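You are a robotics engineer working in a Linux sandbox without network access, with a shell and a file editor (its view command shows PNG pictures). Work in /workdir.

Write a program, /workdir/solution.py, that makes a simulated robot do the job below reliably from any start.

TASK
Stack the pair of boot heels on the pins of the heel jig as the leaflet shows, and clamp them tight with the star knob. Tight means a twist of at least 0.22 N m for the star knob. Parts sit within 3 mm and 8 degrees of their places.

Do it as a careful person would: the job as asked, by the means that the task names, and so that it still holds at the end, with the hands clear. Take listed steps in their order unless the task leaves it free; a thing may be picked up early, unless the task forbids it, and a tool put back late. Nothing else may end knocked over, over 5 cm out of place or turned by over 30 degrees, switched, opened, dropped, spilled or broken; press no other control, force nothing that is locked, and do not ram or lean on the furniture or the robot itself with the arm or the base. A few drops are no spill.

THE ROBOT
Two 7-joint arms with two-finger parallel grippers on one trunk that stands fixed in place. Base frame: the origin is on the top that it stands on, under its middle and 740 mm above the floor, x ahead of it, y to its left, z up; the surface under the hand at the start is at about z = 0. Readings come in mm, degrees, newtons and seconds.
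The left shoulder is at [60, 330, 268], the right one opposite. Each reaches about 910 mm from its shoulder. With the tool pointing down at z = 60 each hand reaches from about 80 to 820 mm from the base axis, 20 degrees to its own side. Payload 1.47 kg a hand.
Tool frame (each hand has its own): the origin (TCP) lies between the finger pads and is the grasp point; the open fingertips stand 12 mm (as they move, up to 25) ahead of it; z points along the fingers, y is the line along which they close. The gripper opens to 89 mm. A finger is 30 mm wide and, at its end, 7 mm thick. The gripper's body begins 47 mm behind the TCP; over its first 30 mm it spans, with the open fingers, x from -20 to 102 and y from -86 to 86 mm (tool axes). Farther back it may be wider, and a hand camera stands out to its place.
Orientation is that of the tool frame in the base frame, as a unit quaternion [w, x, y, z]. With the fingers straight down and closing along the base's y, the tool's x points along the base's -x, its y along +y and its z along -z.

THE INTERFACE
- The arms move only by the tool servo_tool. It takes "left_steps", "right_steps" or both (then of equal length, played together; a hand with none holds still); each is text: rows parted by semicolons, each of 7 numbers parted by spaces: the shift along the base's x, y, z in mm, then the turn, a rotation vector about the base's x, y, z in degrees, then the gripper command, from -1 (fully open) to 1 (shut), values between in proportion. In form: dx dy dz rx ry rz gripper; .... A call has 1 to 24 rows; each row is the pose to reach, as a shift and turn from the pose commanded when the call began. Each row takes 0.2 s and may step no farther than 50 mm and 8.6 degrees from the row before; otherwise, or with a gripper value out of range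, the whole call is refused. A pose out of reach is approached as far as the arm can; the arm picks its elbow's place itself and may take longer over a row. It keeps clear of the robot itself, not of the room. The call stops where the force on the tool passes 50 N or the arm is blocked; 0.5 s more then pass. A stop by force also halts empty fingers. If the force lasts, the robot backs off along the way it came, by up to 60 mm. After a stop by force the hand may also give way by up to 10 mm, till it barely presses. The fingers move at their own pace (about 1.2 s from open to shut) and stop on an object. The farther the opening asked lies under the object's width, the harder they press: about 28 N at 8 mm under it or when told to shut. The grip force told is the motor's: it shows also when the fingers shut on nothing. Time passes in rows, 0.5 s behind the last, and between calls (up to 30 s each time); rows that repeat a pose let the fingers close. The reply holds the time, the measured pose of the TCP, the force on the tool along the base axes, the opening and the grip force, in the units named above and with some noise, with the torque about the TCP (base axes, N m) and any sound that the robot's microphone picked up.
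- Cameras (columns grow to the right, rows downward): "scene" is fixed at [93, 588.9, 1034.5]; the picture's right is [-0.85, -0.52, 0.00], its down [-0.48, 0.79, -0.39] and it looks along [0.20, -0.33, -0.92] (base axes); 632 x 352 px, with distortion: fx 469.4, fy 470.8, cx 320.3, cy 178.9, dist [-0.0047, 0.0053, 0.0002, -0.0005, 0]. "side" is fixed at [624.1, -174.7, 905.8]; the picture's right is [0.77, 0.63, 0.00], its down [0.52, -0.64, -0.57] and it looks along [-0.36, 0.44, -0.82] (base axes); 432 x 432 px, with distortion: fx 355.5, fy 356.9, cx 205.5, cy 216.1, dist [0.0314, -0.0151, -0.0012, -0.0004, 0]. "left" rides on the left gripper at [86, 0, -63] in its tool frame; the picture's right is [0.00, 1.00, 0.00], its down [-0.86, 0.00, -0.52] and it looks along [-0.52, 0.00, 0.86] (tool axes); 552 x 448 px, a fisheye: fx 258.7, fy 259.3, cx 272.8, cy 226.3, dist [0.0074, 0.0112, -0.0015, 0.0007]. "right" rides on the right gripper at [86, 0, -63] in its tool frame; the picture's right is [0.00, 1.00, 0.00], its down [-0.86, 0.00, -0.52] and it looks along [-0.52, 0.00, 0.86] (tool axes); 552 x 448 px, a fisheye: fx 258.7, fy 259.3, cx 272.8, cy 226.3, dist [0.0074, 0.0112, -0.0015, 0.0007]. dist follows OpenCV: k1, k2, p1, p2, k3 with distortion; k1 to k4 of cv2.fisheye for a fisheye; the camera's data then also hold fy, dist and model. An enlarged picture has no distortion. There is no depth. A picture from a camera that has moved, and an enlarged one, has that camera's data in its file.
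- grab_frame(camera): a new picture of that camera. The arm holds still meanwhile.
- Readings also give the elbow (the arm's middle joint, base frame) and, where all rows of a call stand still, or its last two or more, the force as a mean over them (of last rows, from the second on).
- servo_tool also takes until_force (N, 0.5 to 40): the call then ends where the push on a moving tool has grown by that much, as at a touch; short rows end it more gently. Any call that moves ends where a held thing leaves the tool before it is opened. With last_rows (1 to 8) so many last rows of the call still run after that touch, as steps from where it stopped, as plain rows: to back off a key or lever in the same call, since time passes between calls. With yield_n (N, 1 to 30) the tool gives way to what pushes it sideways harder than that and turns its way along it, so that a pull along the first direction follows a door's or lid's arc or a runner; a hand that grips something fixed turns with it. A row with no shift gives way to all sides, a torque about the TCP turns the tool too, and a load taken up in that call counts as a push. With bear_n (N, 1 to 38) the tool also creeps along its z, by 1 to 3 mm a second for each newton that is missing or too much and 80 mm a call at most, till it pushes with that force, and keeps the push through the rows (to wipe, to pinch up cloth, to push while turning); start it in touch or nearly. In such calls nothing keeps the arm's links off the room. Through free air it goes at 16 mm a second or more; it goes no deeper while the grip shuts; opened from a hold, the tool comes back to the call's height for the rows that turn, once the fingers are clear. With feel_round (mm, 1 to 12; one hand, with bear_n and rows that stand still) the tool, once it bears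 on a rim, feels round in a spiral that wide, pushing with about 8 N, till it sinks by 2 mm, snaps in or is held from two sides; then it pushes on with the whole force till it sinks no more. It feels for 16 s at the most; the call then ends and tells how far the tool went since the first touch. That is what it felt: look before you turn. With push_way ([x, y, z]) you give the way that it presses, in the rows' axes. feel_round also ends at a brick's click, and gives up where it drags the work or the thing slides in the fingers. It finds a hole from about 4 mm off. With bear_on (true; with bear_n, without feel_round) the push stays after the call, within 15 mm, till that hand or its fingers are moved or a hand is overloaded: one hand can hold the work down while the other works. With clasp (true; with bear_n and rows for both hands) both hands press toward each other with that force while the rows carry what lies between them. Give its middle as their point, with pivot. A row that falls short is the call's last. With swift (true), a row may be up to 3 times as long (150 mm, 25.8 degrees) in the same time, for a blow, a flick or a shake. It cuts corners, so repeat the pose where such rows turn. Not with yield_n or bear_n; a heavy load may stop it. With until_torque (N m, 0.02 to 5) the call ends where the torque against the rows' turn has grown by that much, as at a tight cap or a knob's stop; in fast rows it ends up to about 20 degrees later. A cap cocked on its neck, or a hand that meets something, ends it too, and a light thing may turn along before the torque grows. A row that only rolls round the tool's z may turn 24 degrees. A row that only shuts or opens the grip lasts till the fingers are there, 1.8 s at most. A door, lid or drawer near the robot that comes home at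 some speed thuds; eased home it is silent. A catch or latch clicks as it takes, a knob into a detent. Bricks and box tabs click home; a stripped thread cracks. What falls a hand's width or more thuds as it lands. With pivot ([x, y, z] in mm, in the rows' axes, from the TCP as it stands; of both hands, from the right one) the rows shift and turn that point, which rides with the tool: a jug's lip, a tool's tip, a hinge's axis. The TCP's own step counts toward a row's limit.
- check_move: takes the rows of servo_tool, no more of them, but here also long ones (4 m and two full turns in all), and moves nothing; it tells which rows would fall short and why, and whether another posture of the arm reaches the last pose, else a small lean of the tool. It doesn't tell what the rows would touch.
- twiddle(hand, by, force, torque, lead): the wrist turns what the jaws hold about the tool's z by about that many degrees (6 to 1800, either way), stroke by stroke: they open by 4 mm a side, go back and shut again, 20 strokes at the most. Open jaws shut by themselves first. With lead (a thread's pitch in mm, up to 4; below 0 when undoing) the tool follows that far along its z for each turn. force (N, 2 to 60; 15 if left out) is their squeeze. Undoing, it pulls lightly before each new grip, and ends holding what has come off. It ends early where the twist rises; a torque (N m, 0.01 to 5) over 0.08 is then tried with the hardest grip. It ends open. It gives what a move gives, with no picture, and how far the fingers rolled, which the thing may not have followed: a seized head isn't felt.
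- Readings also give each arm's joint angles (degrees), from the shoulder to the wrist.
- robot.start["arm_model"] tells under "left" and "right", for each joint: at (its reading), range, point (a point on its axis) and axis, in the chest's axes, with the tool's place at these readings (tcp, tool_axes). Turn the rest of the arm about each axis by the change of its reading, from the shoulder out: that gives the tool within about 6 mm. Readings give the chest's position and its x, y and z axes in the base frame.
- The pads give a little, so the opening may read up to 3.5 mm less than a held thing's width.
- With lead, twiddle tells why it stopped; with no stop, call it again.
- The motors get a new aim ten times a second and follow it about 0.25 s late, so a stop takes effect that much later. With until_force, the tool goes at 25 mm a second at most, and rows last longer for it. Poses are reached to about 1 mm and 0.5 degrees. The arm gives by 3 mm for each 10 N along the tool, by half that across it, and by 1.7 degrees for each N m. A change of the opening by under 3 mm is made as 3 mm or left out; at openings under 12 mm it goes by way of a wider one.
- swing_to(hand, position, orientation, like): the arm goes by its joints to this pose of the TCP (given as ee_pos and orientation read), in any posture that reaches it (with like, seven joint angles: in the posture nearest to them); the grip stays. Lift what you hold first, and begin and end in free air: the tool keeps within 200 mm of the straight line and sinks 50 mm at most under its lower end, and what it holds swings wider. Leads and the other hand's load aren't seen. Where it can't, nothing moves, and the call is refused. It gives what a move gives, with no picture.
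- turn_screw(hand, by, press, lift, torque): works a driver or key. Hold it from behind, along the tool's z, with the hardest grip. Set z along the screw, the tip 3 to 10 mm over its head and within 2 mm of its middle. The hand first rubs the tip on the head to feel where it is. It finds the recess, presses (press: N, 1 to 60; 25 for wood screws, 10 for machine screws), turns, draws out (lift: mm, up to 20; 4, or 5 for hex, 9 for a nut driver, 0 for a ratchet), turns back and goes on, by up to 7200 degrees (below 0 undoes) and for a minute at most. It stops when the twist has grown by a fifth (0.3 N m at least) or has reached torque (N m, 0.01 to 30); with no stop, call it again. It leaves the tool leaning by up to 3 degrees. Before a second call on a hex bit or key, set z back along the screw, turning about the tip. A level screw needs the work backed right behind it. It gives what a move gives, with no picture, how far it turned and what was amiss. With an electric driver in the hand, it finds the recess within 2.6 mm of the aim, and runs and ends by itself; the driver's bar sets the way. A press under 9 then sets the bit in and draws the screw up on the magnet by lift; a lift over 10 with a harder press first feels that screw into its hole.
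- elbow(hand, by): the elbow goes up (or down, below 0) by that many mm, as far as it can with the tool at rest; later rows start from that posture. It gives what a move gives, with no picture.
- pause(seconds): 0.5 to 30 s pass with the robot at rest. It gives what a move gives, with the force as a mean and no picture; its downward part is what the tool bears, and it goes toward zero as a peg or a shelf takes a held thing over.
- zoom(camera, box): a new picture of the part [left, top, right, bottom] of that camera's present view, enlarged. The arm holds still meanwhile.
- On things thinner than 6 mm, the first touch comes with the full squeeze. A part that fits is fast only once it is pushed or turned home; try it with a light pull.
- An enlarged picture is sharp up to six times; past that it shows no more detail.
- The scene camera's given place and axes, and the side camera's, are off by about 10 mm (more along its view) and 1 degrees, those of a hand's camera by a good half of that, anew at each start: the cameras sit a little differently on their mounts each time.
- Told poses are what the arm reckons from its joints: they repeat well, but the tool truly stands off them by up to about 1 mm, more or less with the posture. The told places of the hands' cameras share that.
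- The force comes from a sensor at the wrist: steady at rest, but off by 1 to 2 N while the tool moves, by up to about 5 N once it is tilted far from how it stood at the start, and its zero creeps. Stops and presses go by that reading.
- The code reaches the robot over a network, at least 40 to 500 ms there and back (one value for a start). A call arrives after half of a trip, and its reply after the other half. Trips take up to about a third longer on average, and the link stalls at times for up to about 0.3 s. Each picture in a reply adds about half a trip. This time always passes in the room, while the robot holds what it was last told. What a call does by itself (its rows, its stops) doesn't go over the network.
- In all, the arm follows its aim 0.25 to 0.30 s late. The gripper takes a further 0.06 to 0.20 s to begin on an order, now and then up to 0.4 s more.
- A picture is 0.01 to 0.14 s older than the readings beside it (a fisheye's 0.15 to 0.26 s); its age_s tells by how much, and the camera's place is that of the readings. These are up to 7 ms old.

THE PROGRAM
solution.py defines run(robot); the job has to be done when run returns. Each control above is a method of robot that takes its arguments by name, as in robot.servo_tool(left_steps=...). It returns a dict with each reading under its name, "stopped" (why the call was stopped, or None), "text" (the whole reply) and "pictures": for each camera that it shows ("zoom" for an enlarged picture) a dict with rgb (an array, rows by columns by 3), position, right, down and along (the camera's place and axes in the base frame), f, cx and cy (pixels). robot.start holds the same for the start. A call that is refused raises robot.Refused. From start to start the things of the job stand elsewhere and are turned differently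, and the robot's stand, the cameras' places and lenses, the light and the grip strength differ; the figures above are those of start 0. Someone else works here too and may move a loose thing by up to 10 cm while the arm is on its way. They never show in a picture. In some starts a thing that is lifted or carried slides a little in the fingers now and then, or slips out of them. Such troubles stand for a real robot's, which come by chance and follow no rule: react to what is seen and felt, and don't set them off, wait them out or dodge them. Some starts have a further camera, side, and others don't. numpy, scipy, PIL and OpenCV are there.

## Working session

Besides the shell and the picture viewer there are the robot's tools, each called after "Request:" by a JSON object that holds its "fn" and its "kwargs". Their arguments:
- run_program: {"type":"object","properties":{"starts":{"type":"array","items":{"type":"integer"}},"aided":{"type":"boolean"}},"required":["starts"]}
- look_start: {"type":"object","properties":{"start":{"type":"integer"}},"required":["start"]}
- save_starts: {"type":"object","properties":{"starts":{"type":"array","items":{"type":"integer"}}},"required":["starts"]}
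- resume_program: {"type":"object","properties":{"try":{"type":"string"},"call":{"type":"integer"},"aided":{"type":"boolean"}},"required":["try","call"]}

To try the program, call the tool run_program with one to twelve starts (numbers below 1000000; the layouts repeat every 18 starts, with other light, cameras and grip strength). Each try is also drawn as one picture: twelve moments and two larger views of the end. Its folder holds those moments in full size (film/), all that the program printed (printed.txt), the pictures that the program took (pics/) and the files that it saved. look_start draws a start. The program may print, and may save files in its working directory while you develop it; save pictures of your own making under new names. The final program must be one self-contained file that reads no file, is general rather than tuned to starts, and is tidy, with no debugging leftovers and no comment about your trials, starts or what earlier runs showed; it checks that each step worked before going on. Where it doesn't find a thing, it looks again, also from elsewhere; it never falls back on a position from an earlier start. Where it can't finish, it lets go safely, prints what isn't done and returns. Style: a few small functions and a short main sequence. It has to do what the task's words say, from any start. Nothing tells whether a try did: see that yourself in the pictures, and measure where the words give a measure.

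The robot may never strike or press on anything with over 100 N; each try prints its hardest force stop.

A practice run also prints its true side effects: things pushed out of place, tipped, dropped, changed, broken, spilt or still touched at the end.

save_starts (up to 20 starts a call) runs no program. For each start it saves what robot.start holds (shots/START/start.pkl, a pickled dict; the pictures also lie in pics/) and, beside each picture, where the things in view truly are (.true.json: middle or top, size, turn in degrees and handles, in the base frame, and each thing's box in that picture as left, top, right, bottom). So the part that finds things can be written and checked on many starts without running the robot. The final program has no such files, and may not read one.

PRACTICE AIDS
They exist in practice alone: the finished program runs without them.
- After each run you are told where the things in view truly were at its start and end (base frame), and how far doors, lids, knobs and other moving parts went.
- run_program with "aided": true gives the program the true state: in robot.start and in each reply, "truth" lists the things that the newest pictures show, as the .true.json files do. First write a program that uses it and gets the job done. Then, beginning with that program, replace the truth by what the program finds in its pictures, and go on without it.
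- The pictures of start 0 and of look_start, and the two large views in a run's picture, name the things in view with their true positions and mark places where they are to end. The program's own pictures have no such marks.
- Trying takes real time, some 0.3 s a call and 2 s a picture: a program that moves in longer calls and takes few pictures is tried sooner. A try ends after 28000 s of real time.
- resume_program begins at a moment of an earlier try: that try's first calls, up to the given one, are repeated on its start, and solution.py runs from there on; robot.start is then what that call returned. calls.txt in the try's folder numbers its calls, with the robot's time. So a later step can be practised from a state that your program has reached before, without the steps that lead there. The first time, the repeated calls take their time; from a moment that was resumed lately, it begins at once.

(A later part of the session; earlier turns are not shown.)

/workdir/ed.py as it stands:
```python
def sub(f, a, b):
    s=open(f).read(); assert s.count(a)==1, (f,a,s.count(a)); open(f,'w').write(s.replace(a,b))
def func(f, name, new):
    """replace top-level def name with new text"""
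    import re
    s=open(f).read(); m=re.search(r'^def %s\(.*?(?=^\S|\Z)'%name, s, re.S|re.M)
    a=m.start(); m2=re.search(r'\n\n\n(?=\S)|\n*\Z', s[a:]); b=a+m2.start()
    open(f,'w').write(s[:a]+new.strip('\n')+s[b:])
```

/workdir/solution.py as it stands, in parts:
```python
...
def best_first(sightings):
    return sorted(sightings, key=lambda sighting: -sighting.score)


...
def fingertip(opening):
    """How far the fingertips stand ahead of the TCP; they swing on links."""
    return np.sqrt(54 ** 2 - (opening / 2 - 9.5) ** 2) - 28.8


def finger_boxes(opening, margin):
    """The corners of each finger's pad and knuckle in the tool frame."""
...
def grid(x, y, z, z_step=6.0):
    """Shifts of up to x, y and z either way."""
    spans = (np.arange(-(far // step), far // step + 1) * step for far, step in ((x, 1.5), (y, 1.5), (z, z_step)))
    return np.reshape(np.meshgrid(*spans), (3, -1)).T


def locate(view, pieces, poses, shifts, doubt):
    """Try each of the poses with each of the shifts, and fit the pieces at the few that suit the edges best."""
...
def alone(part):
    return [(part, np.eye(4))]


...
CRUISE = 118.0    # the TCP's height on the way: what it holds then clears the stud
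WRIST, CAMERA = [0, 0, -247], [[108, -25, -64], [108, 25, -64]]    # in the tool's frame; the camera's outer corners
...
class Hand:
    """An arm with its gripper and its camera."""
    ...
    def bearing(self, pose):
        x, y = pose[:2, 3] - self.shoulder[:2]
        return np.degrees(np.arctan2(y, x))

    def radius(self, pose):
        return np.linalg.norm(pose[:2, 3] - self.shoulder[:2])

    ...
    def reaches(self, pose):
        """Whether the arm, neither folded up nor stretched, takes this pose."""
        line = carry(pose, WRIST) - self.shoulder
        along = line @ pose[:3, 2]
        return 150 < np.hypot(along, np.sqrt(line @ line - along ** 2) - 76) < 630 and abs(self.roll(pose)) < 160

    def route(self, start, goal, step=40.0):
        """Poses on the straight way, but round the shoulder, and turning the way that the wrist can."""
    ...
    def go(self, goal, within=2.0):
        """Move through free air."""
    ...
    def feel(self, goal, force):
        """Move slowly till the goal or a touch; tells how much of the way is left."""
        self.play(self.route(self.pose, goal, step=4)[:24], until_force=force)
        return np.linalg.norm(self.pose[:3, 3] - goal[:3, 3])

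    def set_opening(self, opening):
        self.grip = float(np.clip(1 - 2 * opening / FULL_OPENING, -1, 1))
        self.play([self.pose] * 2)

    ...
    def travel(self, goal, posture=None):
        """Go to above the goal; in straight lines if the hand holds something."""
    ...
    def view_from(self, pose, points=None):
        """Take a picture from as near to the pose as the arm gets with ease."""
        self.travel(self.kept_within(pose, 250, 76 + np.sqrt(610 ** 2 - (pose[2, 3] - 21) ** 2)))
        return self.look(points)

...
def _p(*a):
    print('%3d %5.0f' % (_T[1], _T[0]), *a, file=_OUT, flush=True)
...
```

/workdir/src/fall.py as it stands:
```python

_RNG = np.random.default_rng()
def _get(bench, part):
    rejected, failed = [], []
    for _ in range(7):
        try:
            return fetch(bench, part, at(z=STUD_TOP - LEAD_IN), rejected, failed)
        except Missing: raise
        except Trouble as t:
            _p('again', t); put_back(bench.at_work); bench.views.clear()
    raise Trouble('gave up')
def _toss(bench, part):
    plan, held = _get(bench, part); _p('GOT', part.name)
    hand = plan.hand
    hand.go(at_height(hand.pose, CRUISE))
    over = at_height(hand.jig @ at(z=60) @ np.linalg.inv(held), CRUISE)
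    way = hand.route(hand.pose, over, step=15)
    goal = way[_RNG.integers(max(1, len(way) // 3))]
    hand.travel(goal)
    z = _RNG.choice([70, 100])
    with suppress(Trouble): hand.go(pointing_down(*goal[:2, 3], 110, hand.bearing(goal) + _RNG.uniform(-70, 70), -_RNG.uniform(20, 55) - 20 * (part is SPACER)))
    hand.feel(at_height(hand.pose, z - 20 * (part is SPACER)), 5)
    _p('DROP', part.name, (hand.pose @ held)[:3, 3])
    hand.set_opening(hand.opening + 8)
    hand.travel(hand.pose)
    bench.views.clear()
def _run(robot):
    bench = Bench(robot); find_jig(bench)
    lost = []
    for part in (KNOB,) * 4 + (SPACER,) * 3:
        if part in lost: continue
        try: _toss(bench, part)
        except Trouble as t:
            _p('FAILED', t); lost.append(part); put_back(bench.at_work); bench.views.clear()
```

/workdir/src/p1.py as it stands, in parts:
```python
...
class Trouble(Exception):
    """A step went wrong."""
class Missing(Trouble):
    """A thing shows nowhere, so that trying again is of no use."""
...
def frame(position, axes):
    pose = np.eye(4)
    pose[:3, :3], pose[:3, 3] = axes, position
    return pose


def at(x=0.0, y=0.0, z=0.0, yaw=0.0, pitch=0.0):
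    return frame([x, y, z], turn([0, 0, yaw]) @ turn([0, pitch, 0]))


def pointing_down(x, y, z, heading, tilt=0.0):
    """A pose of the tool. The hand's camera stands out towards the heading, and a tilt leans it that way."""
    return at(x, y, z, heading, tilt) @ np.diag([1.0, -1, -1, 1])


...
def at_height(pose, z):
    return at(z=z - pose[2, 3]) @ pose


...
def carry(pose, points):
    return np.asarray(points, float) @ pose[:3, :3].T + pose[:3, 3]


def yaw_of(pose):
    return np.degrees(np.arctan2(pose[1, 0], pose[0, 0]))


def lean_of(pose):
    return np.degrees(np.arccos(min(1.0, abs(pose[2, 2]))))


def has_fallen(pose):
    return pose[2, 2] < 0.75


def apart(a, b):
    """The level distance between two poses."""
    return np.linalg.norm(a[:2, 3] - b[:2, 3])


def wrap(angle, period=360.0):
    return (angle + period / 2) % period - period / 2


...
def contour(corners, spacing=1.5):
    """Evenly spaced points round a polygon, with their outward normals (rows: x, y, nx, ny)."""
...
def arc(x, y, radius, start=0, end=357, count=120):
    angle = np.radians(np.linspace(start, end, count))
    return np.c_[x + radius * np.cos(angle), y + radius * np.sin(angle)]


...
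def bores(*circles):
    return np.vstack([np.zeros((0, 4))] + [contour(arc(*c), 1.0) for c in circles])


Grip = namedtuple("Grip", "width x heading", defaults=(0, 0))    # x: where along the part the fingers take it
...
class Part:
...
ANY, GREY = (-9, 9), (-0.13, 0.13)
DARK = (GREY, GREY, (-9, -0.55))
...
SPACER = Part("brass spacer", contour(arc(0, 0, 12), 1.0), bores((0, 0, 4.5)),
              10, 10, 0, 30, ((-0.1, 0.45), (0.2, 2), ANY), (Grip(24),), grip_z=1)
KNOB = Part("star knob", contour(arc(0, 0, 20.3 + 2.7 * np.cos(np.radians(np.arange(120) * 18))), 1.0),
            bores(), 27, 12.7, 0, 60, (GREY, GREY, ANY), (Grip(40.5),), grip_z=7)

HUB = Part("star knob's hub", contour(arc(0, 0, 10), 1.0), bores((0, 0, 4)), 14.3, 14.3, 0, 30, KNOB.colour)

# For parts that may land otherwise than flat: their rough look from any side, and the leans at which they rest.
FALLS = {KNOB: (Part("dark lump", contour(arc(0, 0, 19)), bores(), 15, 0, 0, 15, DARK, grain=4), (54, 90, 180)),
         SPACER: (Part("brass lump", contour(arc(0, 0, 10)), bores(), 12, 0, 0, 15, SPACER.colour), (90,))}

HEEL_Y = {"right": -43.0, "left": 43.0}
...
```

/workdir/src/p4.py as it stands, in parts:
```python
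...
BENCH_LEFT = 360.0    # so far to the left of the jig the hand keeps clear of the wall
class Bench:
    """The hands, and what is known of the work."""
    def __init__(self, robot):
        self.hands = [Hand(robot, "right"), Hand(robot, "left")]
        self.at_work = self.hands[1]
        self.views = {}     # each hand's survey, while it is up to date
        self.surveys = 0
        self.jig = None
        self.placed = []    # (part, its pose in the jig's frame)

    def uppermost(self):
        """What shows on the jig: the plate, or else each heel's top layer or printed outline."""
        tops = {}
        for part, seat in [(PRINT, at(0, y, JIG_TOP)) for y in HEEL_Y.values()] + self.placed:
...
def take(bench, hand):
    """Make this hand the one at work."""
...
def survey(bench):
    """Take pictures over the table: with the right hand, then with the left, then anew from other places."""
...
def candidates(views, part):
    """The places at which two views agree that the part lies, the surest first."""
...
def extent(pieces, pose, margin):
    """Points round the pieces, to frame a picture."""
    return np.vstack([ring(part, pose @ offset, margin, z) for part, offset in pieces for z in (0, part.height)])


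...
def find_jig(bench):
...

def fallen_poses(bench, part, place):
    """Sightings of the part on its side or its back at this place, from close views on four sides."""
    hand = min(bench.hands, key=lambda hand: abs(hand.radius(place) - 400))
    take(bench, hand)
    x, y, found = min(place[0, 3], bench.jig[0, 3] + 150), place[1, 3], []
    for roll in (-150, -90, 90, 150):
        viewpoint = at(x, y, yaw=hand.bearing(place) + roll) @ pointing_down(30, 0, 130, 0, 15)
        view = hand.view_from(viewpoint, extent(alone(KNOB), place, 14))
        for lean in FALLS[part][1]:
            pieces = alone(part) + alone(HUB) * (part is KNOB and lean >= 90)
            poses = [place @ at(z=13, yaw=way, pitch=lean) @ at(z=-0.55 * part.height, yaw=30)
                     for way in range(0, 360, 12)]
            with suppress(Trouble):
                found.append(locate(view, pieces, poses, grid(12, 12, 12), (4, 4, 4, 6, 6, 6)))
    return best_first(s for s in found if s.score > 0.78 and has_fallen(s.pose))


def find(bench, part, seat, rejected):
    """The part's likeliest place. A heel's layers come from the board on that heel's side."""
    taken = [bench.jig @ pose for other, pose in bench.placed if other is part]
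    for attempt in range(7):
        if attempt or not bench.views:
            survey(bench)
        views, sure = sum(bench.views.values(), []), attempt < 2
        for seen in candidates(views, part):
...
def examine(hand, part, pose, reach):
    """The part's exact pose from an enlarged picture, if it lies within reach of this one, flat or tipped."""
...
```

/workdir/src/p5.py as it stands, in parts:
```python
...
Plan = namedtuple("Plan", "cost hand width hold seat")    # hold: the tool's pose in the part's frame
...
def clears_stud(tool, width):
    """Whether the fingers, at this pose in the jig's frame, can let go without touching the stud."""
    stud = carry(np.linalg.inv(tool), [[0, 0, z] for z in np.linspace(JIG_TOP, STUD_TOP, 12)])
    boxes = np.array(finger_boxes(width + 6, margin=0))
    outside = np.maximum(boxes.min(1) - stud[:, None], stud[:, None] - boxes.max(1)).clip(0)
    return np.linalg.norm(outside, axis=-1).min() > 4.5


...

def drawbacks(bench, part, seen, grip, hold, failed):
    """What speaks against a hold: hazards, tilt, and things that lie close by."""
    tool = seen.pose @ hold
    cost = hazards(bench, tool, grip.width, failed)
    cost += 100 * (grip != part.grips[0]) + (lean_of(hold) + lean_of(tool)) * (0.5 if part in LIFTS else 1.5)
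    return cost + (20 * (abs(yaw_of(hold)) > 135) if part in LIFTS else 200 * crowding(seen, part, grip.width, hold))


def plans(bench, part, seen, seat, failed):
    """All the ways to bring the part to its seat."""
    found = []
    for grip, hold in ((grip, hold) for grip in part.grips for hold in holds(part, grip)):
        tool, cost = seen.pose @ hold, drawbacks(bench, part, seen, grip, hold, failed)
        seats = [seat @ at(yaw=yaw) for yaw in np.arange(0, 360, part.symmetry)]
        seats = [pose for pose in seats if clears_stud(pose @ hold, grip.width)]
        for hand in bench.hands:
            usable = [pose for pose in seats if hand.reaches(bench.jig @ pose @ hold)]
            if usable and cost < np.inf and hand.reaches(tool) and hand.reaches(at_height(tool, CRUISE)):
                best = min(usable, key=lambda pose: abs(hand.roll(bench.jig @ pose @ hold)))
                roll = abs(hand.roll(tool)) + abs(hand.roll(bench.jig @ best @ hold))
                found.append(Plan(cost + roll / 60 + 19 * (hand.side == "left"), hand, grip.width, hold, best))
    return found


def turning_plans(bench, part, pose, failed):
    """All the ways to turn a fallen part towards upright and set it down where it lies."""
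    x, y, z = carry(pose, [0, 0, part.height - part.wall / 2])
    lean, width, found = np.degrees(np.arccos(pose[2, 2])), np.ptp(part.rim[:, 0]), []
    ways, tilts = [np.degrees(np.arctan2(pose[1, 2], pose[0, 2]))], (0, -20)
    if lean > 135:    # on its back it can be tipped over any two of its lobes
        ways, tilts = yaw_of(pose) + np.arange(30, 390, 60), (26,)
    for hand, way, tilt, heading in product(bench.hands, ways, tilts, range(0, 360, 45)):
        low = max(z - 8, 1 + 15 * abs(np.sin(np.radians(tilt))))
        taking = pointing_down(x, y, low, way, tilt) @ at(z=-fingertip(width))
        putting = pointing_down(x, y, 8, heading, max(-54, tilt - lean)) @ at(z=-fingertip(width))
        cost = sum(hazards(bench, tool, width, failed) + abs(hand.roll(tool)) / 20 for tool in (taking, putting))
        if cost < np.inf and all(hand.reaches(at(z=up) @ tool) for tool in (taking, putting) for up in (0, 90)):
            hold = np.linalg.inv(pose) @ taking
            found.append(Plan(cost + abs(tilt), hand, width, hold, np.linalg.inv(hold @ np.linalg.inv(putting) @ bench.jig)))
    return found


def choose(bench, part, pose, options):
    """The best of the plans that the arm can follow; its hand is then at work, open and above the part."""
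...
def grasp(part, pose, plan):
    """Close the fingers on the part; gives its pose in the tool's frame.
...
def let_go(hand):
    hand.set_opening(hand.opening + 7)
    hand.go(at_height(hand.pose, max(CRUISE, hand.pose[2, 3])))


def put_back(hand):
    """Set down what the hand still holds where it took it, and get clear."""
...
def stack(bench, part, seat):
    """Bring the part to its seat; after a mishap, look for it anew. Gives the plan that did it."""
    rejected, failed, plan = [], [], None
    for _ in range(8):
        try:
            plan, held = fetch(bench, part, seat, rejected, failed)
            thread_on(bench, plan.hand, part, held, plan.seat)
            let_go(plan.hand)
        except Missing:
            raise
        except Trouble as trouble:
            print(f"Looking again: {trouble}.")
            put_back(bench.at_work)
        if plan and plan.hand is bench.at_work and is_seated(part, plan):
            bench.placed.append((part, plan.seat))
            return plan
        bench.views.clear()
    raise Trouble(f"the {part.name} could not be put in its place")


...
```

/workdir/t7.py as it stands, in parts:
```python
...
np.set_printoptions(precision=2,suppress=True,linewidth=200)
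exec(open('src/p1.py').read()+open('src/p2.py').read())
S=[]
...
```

View /workdir/v/a.png

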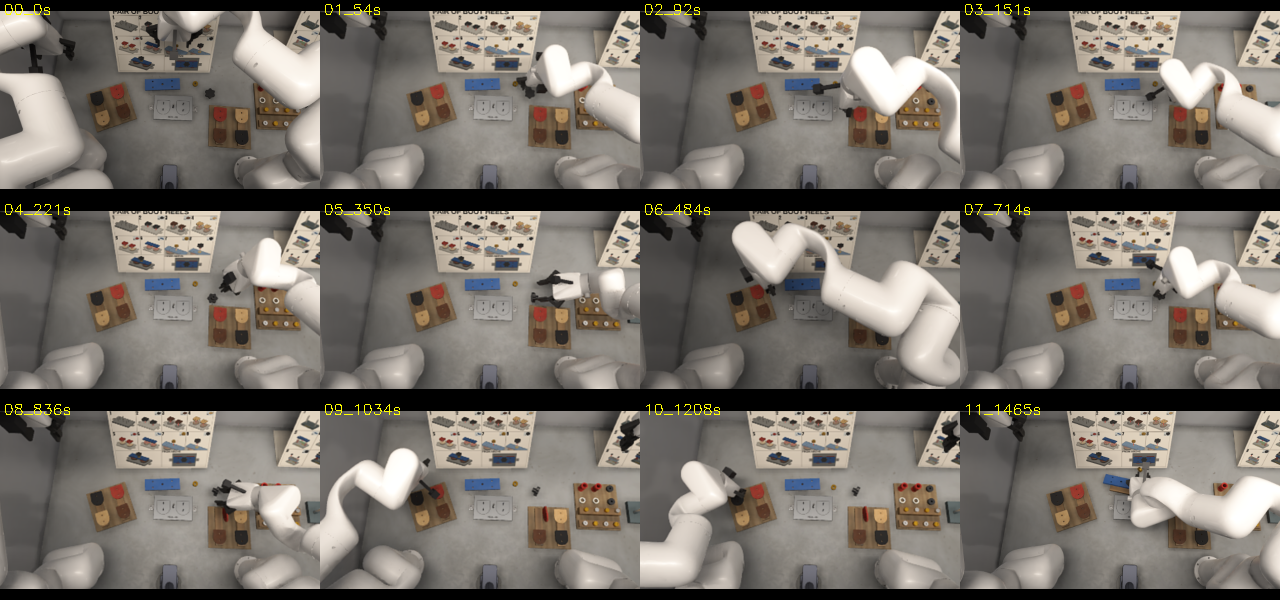

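```bash
cd /workdir && python - <<'E'
from ed import sub, func
sub('src/p4.py','''        self.placed = []    # (part, its pose in the jig's frame)
''','''        self.placed = []    # (part, its pose in the jig's frame)
        self.rejected = []  # for the part in hand: where it seemed to lie but did not,
        self.failed = []    # the tool's poses at which it could not be taken,
        self.mishaps = []   # and those at which something went wrong
''')
func('src/p4.py','fallen_poses','''
def fallen_poses(bench, part, place):
    """Sightings of the part on its side or its back at this place, from close views on four sides."""
    hand = bench.hands[int(bench.hands[0].radius(place) > 560)]
    take(bench, hand)
    x, y = np.minimum(place[:2, 3], bench.jig[:2, 3] + [140, BENCH_LEFT - 100])
    found = []
    for roll in (-150, -90, 90, 150):
        viewpoint = at(x, y, yaw=hand.bearing(place) + roll) @ pointing_down(30, 0, 130, 0, 15)
        view = hand.view_from(viewpoint, extent(alone(KNOB), place, 14))
        for lean in FALLS[part].leans:
            pieces = alone(part) + alone(HUB) * (part is KNOB and lean >= 90)
            poses = [place @ at(z=13, yaw=way, pitch=lean) @ at(z=-0.55 * part.height, yaw=30)
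                     for way in range(0, 360, 12)]
            with suppress(Trouble):
                found.append(locate(view, pieces, poses, grid(12, 12, 12), (4, 4, 4, 6, 6, 6)))
    return best_first(s for s in found if s.score > 0.78 and has_fallen(s.pose))


def lumps(bench, part, views):
    """Places near a mishap at which the part may have landed otherwise than flat."""
    seen = candidates(views, FALLS[part].look) if part in FALLS and bench.mishaps else []
    return [s.pose for s in seen if any(apart(s.pose, pose) < 200 for pose in bench.mishaps)][:3]
''')
func('src/p4.py','find','''
def find(bench, part, seat):
    """The part's likeliest place. A heel's layers come from the board on that heel's side."""
    taken = [bench.jig @ pose for other, pose in bench.placed if other is part]
    for attempt in range(7):
        if attempt or not bench.views:
            survey(bench)
        views, sure = sum(bench.views.values(), []), attempt < 2
        for seen in candidates(views, part):
            own_side = (seen.pose[1, 3] - bench.jig[1, 3]) * seat[1, 3] >= 0 or seen.pose[2, 3] != part.rest
            if (seen.score > (0.72 if sure else 0.5) and (own_side or not sure)
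                    and all(apart(seen.pose, pose) > 15 for pose in taken + bench.rejected)):
                return seen
        for place in lumps(bench, part, views):
            for seen in fallen_poses(bench, part, place):
                return seen
    raise Missing(f"the {part.name} was not found")
''')
sub('src/p1.py','''# For parts that may land otherwise than flat: their rough look from any side, and the leans at which they rest.
FALLS = {KNOB: (Part("dark lump", contour(arc(0, 0, 19)), bores(), 15, 0, 0, 15, DARK, grain=4), (54, 90, 180)),
         SPACER: (Part("brass lump", contour(arc(0, 0, 10)), bores(), 12, 0, 0, 15, SPACER.colour), (90,))}
''','''Fall = namedtuple("Fall", "look leans")    # a fallen part's rough look from any side, and the leans at which it rests
FALLS = {KNOB: Fall(Part("dark lump", contour(arc(0, 0, 19)), bores(), 15, 0, 0, 15, DARK, grain=4), (54, 90, 180)),
         SPACER: Fall(Part("brass lump", contour(arc(0, 0, 10)), bores(), 12, 0, 0, 15, SPACER.colour), (90,))}
''')
sub('src/p1.py','''bores(), 27, 12.7, 0, 60, (GREY, GREY, ANY), (Grip(40.5),), grip_z=7)

HUB''','''bores(), 27, 12.7, 0, 60, (GREY, GREY, ANY), (Grip(40.5),), grip_z=7)
HUB''')
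func('src/p5.py','hazards','''
def hazards(bench, tool, width):
    """What speaks against a pose of the tool: the stud, the leaflet, which leans back, the columns, past failures."""
    if carry(tool, CAMERA)[:, 2].min() < 35 or not clears_stud(np.linalg.inv(bench.jig) @ tool, width):
        return np.inf
    corners = carry(tool, np.vstack([*finger_boxes(width + 12, margin=0), CAMERA, WRIST]))
    cost = max(0, (corners[:, 0] - 0.55 * corners[:, 2]).max() - bench.jig[0, 3] - 150)
    cost += sum(max(0, 235 - hand.radius(tool @ at(*WRIST))) for hand in bench.hands)
    alike = [abs(wrap(yaw_of(tool) - yaw_of(other), 180)) < 20 and apart(tool, other) < 18 for other in bench.failed]
    return cost + 150 * sum(alike)
''')
sub('src/p5.py','def drawbacks(bench, part, seen, grip, hold, failed):','def drawbacks(bench, part, seen, grip, hold):')
sub('src/p5.py','hazards(bench, tool, grip.width, failed)','hazards(bench, tool, grip.width)')
sub('src/p5.py','def plans(bench, part, seen, seat, failed):','def plans(bench, part, seen, seat):')
sub('src/p5.py','drawbacks(bench, part, seen, grip, hold, failed)','drawbacks(bench, part, seen, grip, hold)')
func('src/p5.py','turning_plans','''
def fallen_holds(part, pose):
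    """The width to grip and the tool's poses that take a fallen part, with the camera on the side of its top."""
    if pose[2, 2] < -0.7:    # the knob on its back: by its hub, to be tipped over any two of its lobes
        width, point = np.ptp(HUB.rim[:, 0]), carry(pose, [0, 0, 6])
        ways = product(yaw_of(pose) + np.arange(30, 390, 60), [26])
    else:
        width, point = np.ptp(part.rim[:, 0]), carry(pose, [0, 0, part.height - part.wall / 2]) - [0, 0, 6]
        ways = product([np.degrees(np.arctan2(pose[1, 2], pose[0, 2]))], [0, -20])
    return width, [pointing_down(*point, heading, tilt) @ at(z=-fingertip(width)) for heading, tilt in ways]


def turning_plans(bench, part, pose):
    """All the ways to turn a fallen part towards upright and set it down where it lies."""
    (width, takings), found = fallen_holds(part, pose), []
    for hand, taking, heading in product(bench.hands, takings, range(0, 360, 45)):
        putting = pointing_down(*pose[:2, 3], 8, heading, -54) @ at(z=-fingertip(width))
        cost = sum(hazards(bench, tool, width) + abs(hand.roll(tool)) / 20 for tool in (taking, putting))
        cost += lean_of(taking) + max(0, 170 - carry(putting, WRIST)[0]) + 19 * (hand.side == "left")
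        if cost < np.inf and all(hand.reaches(at(z=up) @ tool) for tool in (taking, putting) for up in (0, 90)):
            hold = np.linalg.inv(pose) @ taking
            found.append(Plan(cost, hand, width, hold, np.linalg.inv(bench.jig) @ putting @ np.linalg.inv(hold)))
    return found
''')
func('src/p5.py','turn_up','''
def turn_up(bench, part, pose):
    """Take a fallen part, turn it towards upright as far as the hand can lean, and set it down again."""
    plan = choose(bench, part, pose, turning_plans(bench, part, pose))
    hand, taking, putting = plan.hand, pose @ plan.hold, bench.jig @ plan.seat @ plan.hold
    bench.failed.append(taking)
    if hand.feel(taking, force=5) > 6:
        raise Trouble(f"something is in the way beside the {part.name}")
    hand.set_opening(0)
    hand.source, bench.failed[-1] = hand.pose, putting
    hand.travel(putting)
    if hand.feel(putting, force=4) > 35:
        raise Trouble(f"the {part.name} could not be set down")
    let_go(hand)
    bench.failed.clear()
    bench.rejected.clear()
''')
func('src/p5.py','fetch','''
def fetch(bench, part, seat):
    """Find the part and take it; gives the plan and the part's pose in the tool's frame."""
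    seen = find(bench, part, seat)
    if has_fallen(seen.pose):
        turn_up(bench, part, seen.pose)
        raise Trouble(f"the {part.name} had fallen over")
    bench.rejected.append(seen.pose)
    for reach in (12, 6):    # a part that turns out to lie tipped needs a second plan
        plan = choose(bench, part, seen.pose, plans(bench, part, seen, seat))
        seen = seen._replace(pose=examine(plan.hand, part, seen.pose, reach))
        if lean_of(seen.pose) < 1:
            break
    bench.rejected.pop()
    bench.failed.append(seen.pose @ plan.hold)
    held = grasp(part, seen.pose, plan)
    bench.failed.pop()
    return plan, held
''')
sub('src/p5.py','''    rejected, failed, plan = [], [], None
    for _ in range(8):
        try:
            plan, held = fetch(bench, part, seat, rejected, failed)''','''    bench.rejected, bench.failed, bench.mishaps, plan = [], [], [], None
    for _ in range(12):
        try:
            plan, held = fetch(bench, part, seat)''')
sub('src/p5.py','''            print(f"Looking again: {trouble}.")
''','''            print(f"Looking again: {trouble}.")
            bench.mishaps.append(bench.at_work.pose)
''')
open('src/fall.py','w').write('''

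_RNG = np.random.default_rng()
_TRUE = {}
_rd0 = Hand.read
class _Watch:
    def __init__(s, r): s._r = r
    def __getattr__(s, n):
        f = getattr(s._r, n)
        if n in ('start', 'Refused'): return f
        def g(**k):
            r = f(**k); t = r.get('truth') or []
            t = t['things'] if isinstance(t, dict) else t
            for x in t:
                if x['name'] in ('heel leaflet', 'wooden block', 'press plate'):
                    if x['name'] in _TRUE and np.abs(np.subtract(_TRUE[x['name']], x['centre'])).max() > 2: _p('MOVED', x['name'], _TRUE[x['name']], x['centre'])
                    _TRUE[x['name']] = x['centre']
            return r
        return g
_FROM = [0]
def thread_on(bench, hand, part, held, seat, _real=thread_on):
    if _FROM[0] == 0: return _real(bench, hand, part, held, seat)
    _FROM[0] -= 1
    _p('GOT', part.name); bench.rejected.clear(); bench.failed.clear(); bench.mishaps.clear()
    hand.go(at_height(hand.pose, CRUISE))
    way = hand.route(hand.pose, at_height(hand.jig @ seat @ np.linalg.inv(held), CRUISE), step=15)
    goal = way[_RNG.integers(max(1, len(way) // 2))]
    hand.travel(goal)
    with suppress(Trouble): hand.go(pointing_down(*goal[:2, 3], 112, hand.bearing(goal) + _RNG.uniform(-60, 60), -_RNG.uniform(10, 50) - 20 * (part is SPACER)))
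    _p('DROP', part.name, (hand.pose @ held)[:3, 3])
    hand.set_opening(hand.opening + 8)
    raise Trouble('test drop')
def _run(robot):
    bench = Bench(_Watch(robot)); find_jig(bench)
    for part in (KNOB, SPACER):
        for k in range(3 if part is KNOB else 2):
            try:
                _FROM[0] = 1; bench.rejected, bench.failed = [], []
                for _ in range(10):
                    try:
                        plan, held = fetch(bench, part, at(z=60)); thread_on(bench, plan.hand, part, held, plan.seat)
                    except Missing: raise
                    except Trouble as t:
                        _p('again', t); bench.mishaps.append(bench.at_work.pose); put_back(bench.at_work); bench.views.clear()
                        if str(t) == 'test drop': break
                else: raise Trouble('gave up')
            except Trouble as t:
                _p('FAILED', t); put_back(bench.at_work); bench.views.clear(); break
''')
E
sh mk.sh; awk 'length > 120 {print FNR": "$0}' solution.py; sh mk.sh dbg fall
```

```text
(no output)
```

Request:
{"fn": "run_program", "kwargs": {"starts": [3,8,12,16], "aided": true}}

```text
start 3: the program ran to its end; ended at 838 s after 473 calls; force stops 0; side effects: none; picture: runs/035_start3/film.png
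truly, at the start (base frame, mm): rubber top piece middle [340.0, 322.0, 25.0], turned -71.0 degrees; rubber top piece middle [196.0, -300.0, 25.0], turned -89.0 degrees; dark leather lift middle [289.0, 203.0, 24.0], turned -65.0 degrees; dark leather lift middle [200.0, -208.0, 24.0], turned -92.0 degrees; pale leather lift middle [254.0, 288.0, 24.0], turned -68.0 degrees; pale leather lift middle [288.0, -304.0, 24.0], turned -92.0 degrees; fibre seat lift middle [374.0, 237.0, 24.0], turned -68.0 degrees; fibre seat lift middle [291.0, -212.0, 24.0], turned -95.0 degrees; press plate middle [421.0, 41.0, 18.0], turned -86.0 degrees; brass spacer middle [434.0, -108.0, 5.0], turned 105.0 degrees; star knob middle [386.0, -171.0, 14.0], turned 179.0 degrees; heel leaflet middle [581.0, 39.0, 133.0], turned -88.0 degrees; wooden block middle [421.0, 41.0, 7.0], turned -86.0 degrees; lift board middle [314.0, 262.0, 11.0], turned -68.0 degrees
truly, at the end (base frame, mm): rubber top piece middle [340.0, 322.0, 25.0], turned -71.0 degrees; rubber top piece middle [196.0, -300.0, 25.0], turned -89.0 degrees; dark leather lift middle [289.0, 203.0, 24.0], turned -65.0 degrees; dark leather lift middle [200.0, -208.0, 24.0], turned -92.0 degrees; pale leather lift middle [254.0, 288.0, 24.0], turned -68.0 degrees; pale leather lift middle [288.0, -304.0, 24.0], turned -92.0 degrees; fibre seat lift middle [374.0, 237.0, 24.0], turned -68.0 degrees; fibre seat lift middle [291.0, -212.0, 24.0], turned -95.0 degrees; press plate middle [420.0, 43.0, 18.0], turned -84.0 degrees; brass spacer middle [427.0, -77.0, 5.0], turned 136.0 degrees; star knob middle [464.0, -58.0, 20.0], turned 147.0 degrees; wooden block middle [421.0, 41.0, 7.0], turned -86.0 degrees; heel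 leaflet middle [581.0, 39.0, 133.0], turned -88.0 degrees; lift board middle [243.0, -256.0, 11.0], turned -92.0 degrees; lift board middle [314.0, 262.0, 11.0], turned -68.0 degrees; die spring middle [421.0, -402.0, 31.0], turned 90.0 degrees

start 8: the program ran to its end; ended at 953 s after 486 calls; force stops 0; side effects: none; picture: runs/035_start8/film.png
truly, at the start (base frame, mm): rubber top piece middle [307.0, 219.0, 25.0], turned -95.0 degrees; rubber top piece middle [227.0, -329.0, 25.0], turned -87.0 degrees; dark leather lift middle [212.0, 131.0, 24.0], turned -89.0 degrees; dark leather lift middle [226.0, -237.0, 24.0], turned -90.0 degrees; pale leather lift middle [215.0, 223.0, 24.0], turned -92.0 degrees; pale leather lift middle [319.0, -329.0, 24.0], turned -90.0 degrees; fibre seat lift middle [303.0, 127.0, 24.0], turned -92.0 degrees; fibre seat lift middle [318.0, -237.0, 24.0], turned -93.0 degrees; press plate middle [406.0, -27.0, 18.0], turned -93.0 degrees; brass spacer middle [401.0, -263.0, 5.0], turned 143.0 degrees; star knob middle [142.0, 11.0, 14.0], turned 29.0 degrees; heel leaflet middle [582.0, -60.0, 133.0], turned -90.0 degrees; wooden block middle [406.0, -27.0, 7.0], turned -93.0 degrees; lift board middle [259.0, 175.0, 11.0], turned -92.0 degrees; lift board middle [272.0, -283.0, 11.0], turned -90.0 degrees
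truly, at the end (base frame, mm): rubber top piece middle [307.0, 219.0, 25.0], turned -95.0 degrees; rubber top piece middle [227.0, -329.0, 25.0], turned -87.0 degrees; dark leather lift middle [212.0, 131.0, 24.0], turned -89.0 degrees; dark leather lift middle [226.0, -237.0, 24.0], turned -90.0 degrees; pale leather lift middle [215.0, 223.0, 24.0], turned -92.0 degrees; pale leather lift middle [319.0, -329.0, 24.0], turned -90.0 degrees; fibre seat lift middle [303.0, 127.0, 24.0], turned -92.0 degrees; fibre seat lift middle [318.0, -237.0, 24.0], turned -93.0 degrees; press plate middle [406.0, -27.0, 18.0], turned -93.0 degrees; brass spacer middle [452.0, -244.0, 5.0], turned 136.0 degrees; star knob middle [32.0, -149.0, 14.0], turned 53.0 degrees; lift board middle [272.0, -283.0, 11.0], turned -90.0 degrees; wooden block middle [406.0, -27.0, 7.0], turned -93.0 degrees; heel leaflet middle [582.0, -60.0, 133.0], turned -90.0 degrees; die spring middle [371.0, -452.0, 31.0], turned 90.0 degrees; nylon collar middle [315.0, -452.0, 14.0], turned 90.0 degrees

start 12: the program ran to its end; ended at 1736 s after 881 calls; force stops 0; side effects: none; picture: runs/035_start12/film.png
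truly, at the start (base frame, mm): rubber top piece middle [367.0, 276.0, 25.0], turned -90.0 degrees; rubber top piece middle [258.0, -274.0, 25.0], turned -92.0 degrees; dark leather lift middle [280.0, 179.0, 24.0], turned -84.0 degrees; dark leather lift middle [265.0, -182.0, 24.0], turned -95.0 degrees; pale leather lift middle [275.0, 270.0, 24.0], turned -87.0 degrees; pale leather lift middle [349.0, -281.0, 24.0], turned -95.0 degrees; fibre seat lift middle [372.0, 184.0, 24.0], turned -87.0 degrees; fibre seat lift middle [357.0, -190.0, 24.0], turned -98.0 degrees; press plate middle [421.0, 26.0, 18.0], turned -86.0 degrees; brass spacer middle [535.0, -247.0, 5.0], turned -167.0 degrees; star knob middle [475.0, -322.0, 14.0], turned -144.0 degrees; heel leaflet middle [596.0, 37.0, 133.0], turned -93.0 degrees; wooden block middle [421.0, 26.0, 7.0], turned -86.0 degrees; lift board middle [323.0, 227.0, 11.0], turned -87.0 degrees; lift board middle [307.0, -232.0, 11.0], turned -95.0 degrees; die spring middle [421.0, -402.0, 31.0], turned 90.0 degrees
truly, at the end (base frame, mm): rubber top piece middle [367.0, 276.0, 25.0], turned -90.0 degrees; rubber top piece middle [258.0, -274.0, 25.0], turned -92.0 degrees; dark leather lift middle [280.0, 179.0, 24.0], turned -84.0 degrees; dark leather lift middle [265.0, -182.0, 24.0], turned -95.0 degrees; pale leather lift middle [275.0, 270.0, 24.0], turned -87.0 degrees; pale leather lift middle [349.0, -281.0, 24.0], turned -95.0 degrees; fibre seat lift middle [372.0, 184.0, 24.0], turned -87.0 degrees; fibre seat lift middle [357.0, -190.0, 24.0], turned -98.0 degrees; press plate middle [421.0, 26.0, 18.0], turned -86.0 degrees; brass spacer middle [536.0, -248.0, 5.0], turned -165.0 degrees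; star knob middle [523.0, -244.0, 20.0], turned -123.0 degrees; eyelet punch middle [315.0, -446.0, 31.0], turned 90.0 degrees; hook punch middle [315.0, -490.0, 31.0], turned 90.0 degrees; eyelet punch middle [315.0, -534.0, 31.0], turned 90.0 degrees; hook punch middle [315.0, -402.0, 31.0], turned 90.0 degrees; hook die middle [261.0, -446.0, 20.0], turned 90.0 degrees

start 16: the program ran to its end; ended at 619 s after 375 calls; force stops 1, the hardest at 50 N; side effects: none; picture: runs/035_start16/film.png
truly, at the start (base frame, mm): rubber top piece middle [313.0, 256.0, 25.0], turned -122.0 degrees; rubber top piece middle [249.0, -305.0, 25.0], turned -77.0 degrees; dark leather lift middle [188.0, 220.0, 24.0], turned -116.0 degrees; dark leather lift middle [233.0, -214.0, 24.0], turned -80.0 degrees; pale leather lift middle [232.0, 300.0, 24.0], turned -119.0 degrees; pale leather lift middle [339.0, -289.0, 24.0], turned -80.0 degrees; fibre seat lift middle [269.0, 176.0, 24.0], turned -119.0 degrees; fibre seat lift middle [323.0, -198.0, 24.0], turned -83.0 degrees; press plate middle [442.0, 108.0, 18.0], turned -96.0 degrees; brass spacer middle [242.0, -103.0, 5.0], turned 71.0 degrees; star knob middle [438.0, -132.0, 14.0], turned 14.0 degrees; heel leaflet middle [618.0, -29.0, 133.0], turned -93.0 degrees; wooden block middle [442.0, 108.0, 7.0], turned -96.0 degrees; lift board middle [250.0, 238.0, 11.0], turned -119.0 degrees; lift board middle [286.0, -251.0, 11.0], turned -80.0 degrees
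truly, at the end (base frame, mm): rubber top piece middle [313.0, 256.0, 25.0], turned -122.0 degrees; rubber top piece middle [249.0, -305.0, 25.0], turned -77.0 degrees; dark leather lift middle [188.0, 220.0, 24.0], turned -116.0 degrees; dark leather lift middle [233.0, -214.0, 24.0], turned -80.0 degrees; pale leather lift middle [232.0, 300.0, 24.0], turned -119.0 degrees; pale leather lift middle [339.0, -289.0, 24.0], turned -80.0 degrees; fibre seat lift middle [269.0, 176.0, 24.0], turned -119.0 degrees; fibre seat lift middle [323.0, -198.0, 24.0], turned -83.0 degrees; press plate middle [442.0, 108.0, 18.0], turned -96.0 degrees; brass spacer middle [267.0, -42.0, 24.0], turned 23.0 degrees; star knob middle [392.0, -20.0, 14.0], turned -148.0 degrees; wooden block middle [442.0, 108.0, 7.0], turned -96.0 degrees; lift board middle [286.0, -251.0, 11.0], turned -80.0 degrees; lift board middle [250.0, 238.0, 11.0], turned -119.0 degrees; heel leaflet middle [623.0, -29.0, 133.0], turned -92.0 degrees; hook punch middle [315.0, -402.0, 31.0], turned 90.0 degrees
```

```bash
cd /workdir && cat > fl.sh <<'E'
for d in runs/$1; do echo "== $d"; grep -E 'DROP|FALLEN|again|GOT|FAILED|MOVED|Trace|Error|50 N|blocked|END|refused|w (19|23|45)\.' $d/dbg.txt | grep -vE 'test drop|!!' | sed -E 's/ +/ /g; s/stopped: stopped in/stop/; s/; the commanded.*//; s/(brass|star) //g; s/again the (knob|spacer) had fallen over/turned/; s/^ ?([0-9]+) [0-9]+/\1/; s/([0-9])\.[0-9]*([] ])/\1\2/g; s/, .0 L.*//; s/ w [0-9]+ / /; s/ tilt [0-9]+//' | cut -c1-${2:-90} | tr '\n' '|'; echo; done
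E
sh fl.sh '035_*' | sed -E "s/\['0 /[/g"
```

```text
== runs/035_start12
43 GOT knob|47 DROP knob [ 418 -191 82]|73 FALLEN? [ 244 -275 0 ] []|85 FALLEN? [ 268 -286 9] []|118 FALLEN? [ 244 -275 0 ] []|130 FALLEN? [ 268 -286 9] []|159 FALLEN? [ 520 -246 0 ] []|172 FALLEN? [ 250 -273 17] []|197 FALLEN? [ 520 -246 0 ] []|210 FALLEN? [ 250 -273 17] []|239 FALLEN? [ 520 -242 0 ] []|252 FALLEN? [ 250 -273 17] []|277 FALLEN? [ 520 -242 0 ] []|290 FALLEN? [ 250 -273 17] []|312 FALLEN? [ 244 -275 0 ] []|324 FALLEN? [ 275 -281 43] []|324 FAILED the knob was not found|357 again the spacer is not where it was seen|381 FALLEN? [ 315 -403 39] []|393 FALLEN? [ 260 -447 17] []|405 FALLEN? [ 315 -492 39] []|423 FALLEN? [ 315 -403 39] []|435 FALLEN? [ 260 -447 17] []|447 FALLEN? [ 315 -492 39] []|462 again the spacer is not where it was seen|486 FALLEN? [ 315 -402 43] []|498 FALLEN? [ 260 -445 21] []|510 FALLEN? [ 315 -490 43] []|528 FALLEN? [ 315 -402 43] []|540 FALLEN? [ 260 -445 21] []|552 FALLEN? [ 315 -490 43] []|567 again the spacer is not where it was seen|591 FALLEN? [ 315 -402 42] []|603 FALLEN? [ 261 -446 21] []|615 FALLEN? [ 312 -495 19] []|633 FALLEN? [ 315 -402 42] []|645 FALLEN? [ 261 -446 21] []|657 FALLEN? [ 312 -495 19] []|679 FALLEN? [ 314 -402 42] []|691 FALLEN? [ 260 -445 20] []|703 FALLEN? [ 314 -490 42] []|721 FALLEN? [ 314 -402 42] []|733 FALLEN? [ 260 -445 20] []|745 FALLEN? [ 314 -490 42] []|767 FALLEN? [ 315 -402 43] []|779 FALLEN? [ 261 -445 21 ] []|791 FALLEN? [ 315 -490 43] []|809 FALLEN? [ 315 -402 43] []|821 FALLEN? [ 261 -445 21 ] []|833 FALLEN? [ 315 -490 43] []|855 FALLEN? [ 316 -402 43] []|867 FALLEN? [ 262 -445 21] []|879 FALLEN? [ 313 -494 19] []|879 FAILED the spacer was not found|881 END max left elbow 420.0|
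== runs/035_start16
44 GOT knob|48 DROP knob [ 425 -108 82]|141 GOT knob|146 DROP knob [457 -61 73]|207 again something is in the way beside the knob|273 GOT knob|278 DROP knob [499 -92 86 ]|308 grasp w 23.8|308 GOT spacer|311 DROP spacer [286 -47 99]|338 again something is in the way beside the spacer|341 stop row 2 (right hand): the force on the tool passed its limit at 50 N (the readings |368 grasp w 23.0|368 GOT spacer|371 DROP spacer [305 -10 87]|375 END max left elbow 344.9|
== runs/035_start3
42 GOT knob|45 DROP knob [ 376 -108 92]|95 again the knob is not where it was seen|119 FALLEN? [ 396 -110 0 ] [L55 w-65'|128 plan left cost 20 head -65 seat -45|133 again the knob could not be set down|162 FALLEN? [ 384 -112 0 ] [L54 w-69'|170 plan left cost 22 head -69 seat -90|177 turned|203 GOT knob|206 DROP knob [383 -72 76 ]|271 FALLEN? [452 -64 0 ] [L180 w-32'|276 plan right cost 31 head 131 seat 45|286 turned|347 FAILED the knob was not found|389 grasp w 23.7|389 GOT spacer|394 DROP spacer [435 -81 91]|433 again something is in the way above the spacer|465 grasp w 23.2|465 GOT spacer|469 DROP spacer [419 -40 94]|473 END max left elbow 345.0|
== runs/035_start8
41 GOT knob|44 DROP knob [200 -1 84]|70 FALLEN? [84 45 0 ] [L54 w-167'|76 plan right cost 28 head -167 seat 135|83 turned|118 GOT knob|121 DROP knob [195 -0 87]|142 refused swing_to it found no way there; nothing moved|146 again the right arm fell short|165 refused swing_to it found no way there; nothing moved|169 again the right arm fell short|198 refused swing_to it found no way there; nothing moved|202 again the right arm fell short|221 refused swing_to it found no way there; nothing moved|225 again the right arm fell short|244 refused swing_to it found no way there; nothing moved|248 again the right arm fell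 short|277 refused swing_to it found no way there; nothing moved|281 again the right arm fell short|300 refused swing_to it found no way there; nothing moved|304 again the right arm fell short|323 refused swing_to it found no way there; nothing moved|327 again the right arm fell short|356 refused swing_to it found no way there; nothing moved|360 again the right arm fell short|379 refused swing_to it found no way there; nothing moved|383 again the right arm fell short|385 FAILED gave up|432 GOT spacer|437 DROP spacer [ 375 -204 95]|477 GOT spacer|482 DROP spacer [ 409 -213 93 ]|486 END max left elbow 310.0|
```

```bash
cd /workdir && ls && cat mk.sh && wc -l src/*.py final_v32.py
```

```text
dbg.txt
e1.py
e2.py
e3.py
e4.py
e5.py
e6.py
e7.py
ed.py
final_v31.py
final_v32.py
fit0.py
fit_000.jpg
fl.sh
geo.py
kin.py
lib0.py
mk.sh
mont.py
pics
resume.txt
runs
shots
slides.py
sm.sh
solution.py
src
src_v23
src_v29
src_v31
start0
t1.py
t10.py
t11.py
t12.py
t13.py
t2.py
t3.py
t4.py
t5.py
t6.py
t7.py
t8.py
t9.py
v
x3.npy
cd /workdir; cat src/p[1-9].py ${1:+src/$1.py} ${2:+src/$2.py} > solution.py && python -c "import ast;ast.parse(open('solution.py').read())"
    26 src/collect.py
    79 src/dbg.py
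    21 src/drop.py
    11 src/exp.py
    48 src/fall.py
    43 src/falldata.py
    30 src/knobx.py
   170 src/p1.py
   242 src/p2.py
   147 src/p3.py
   187 src/p4.py
   312 src/p5.py
    20 src/probe.py
    24 src/reach.py
    34 src/resume.py
   965 final_v32.py
  2359 total
```

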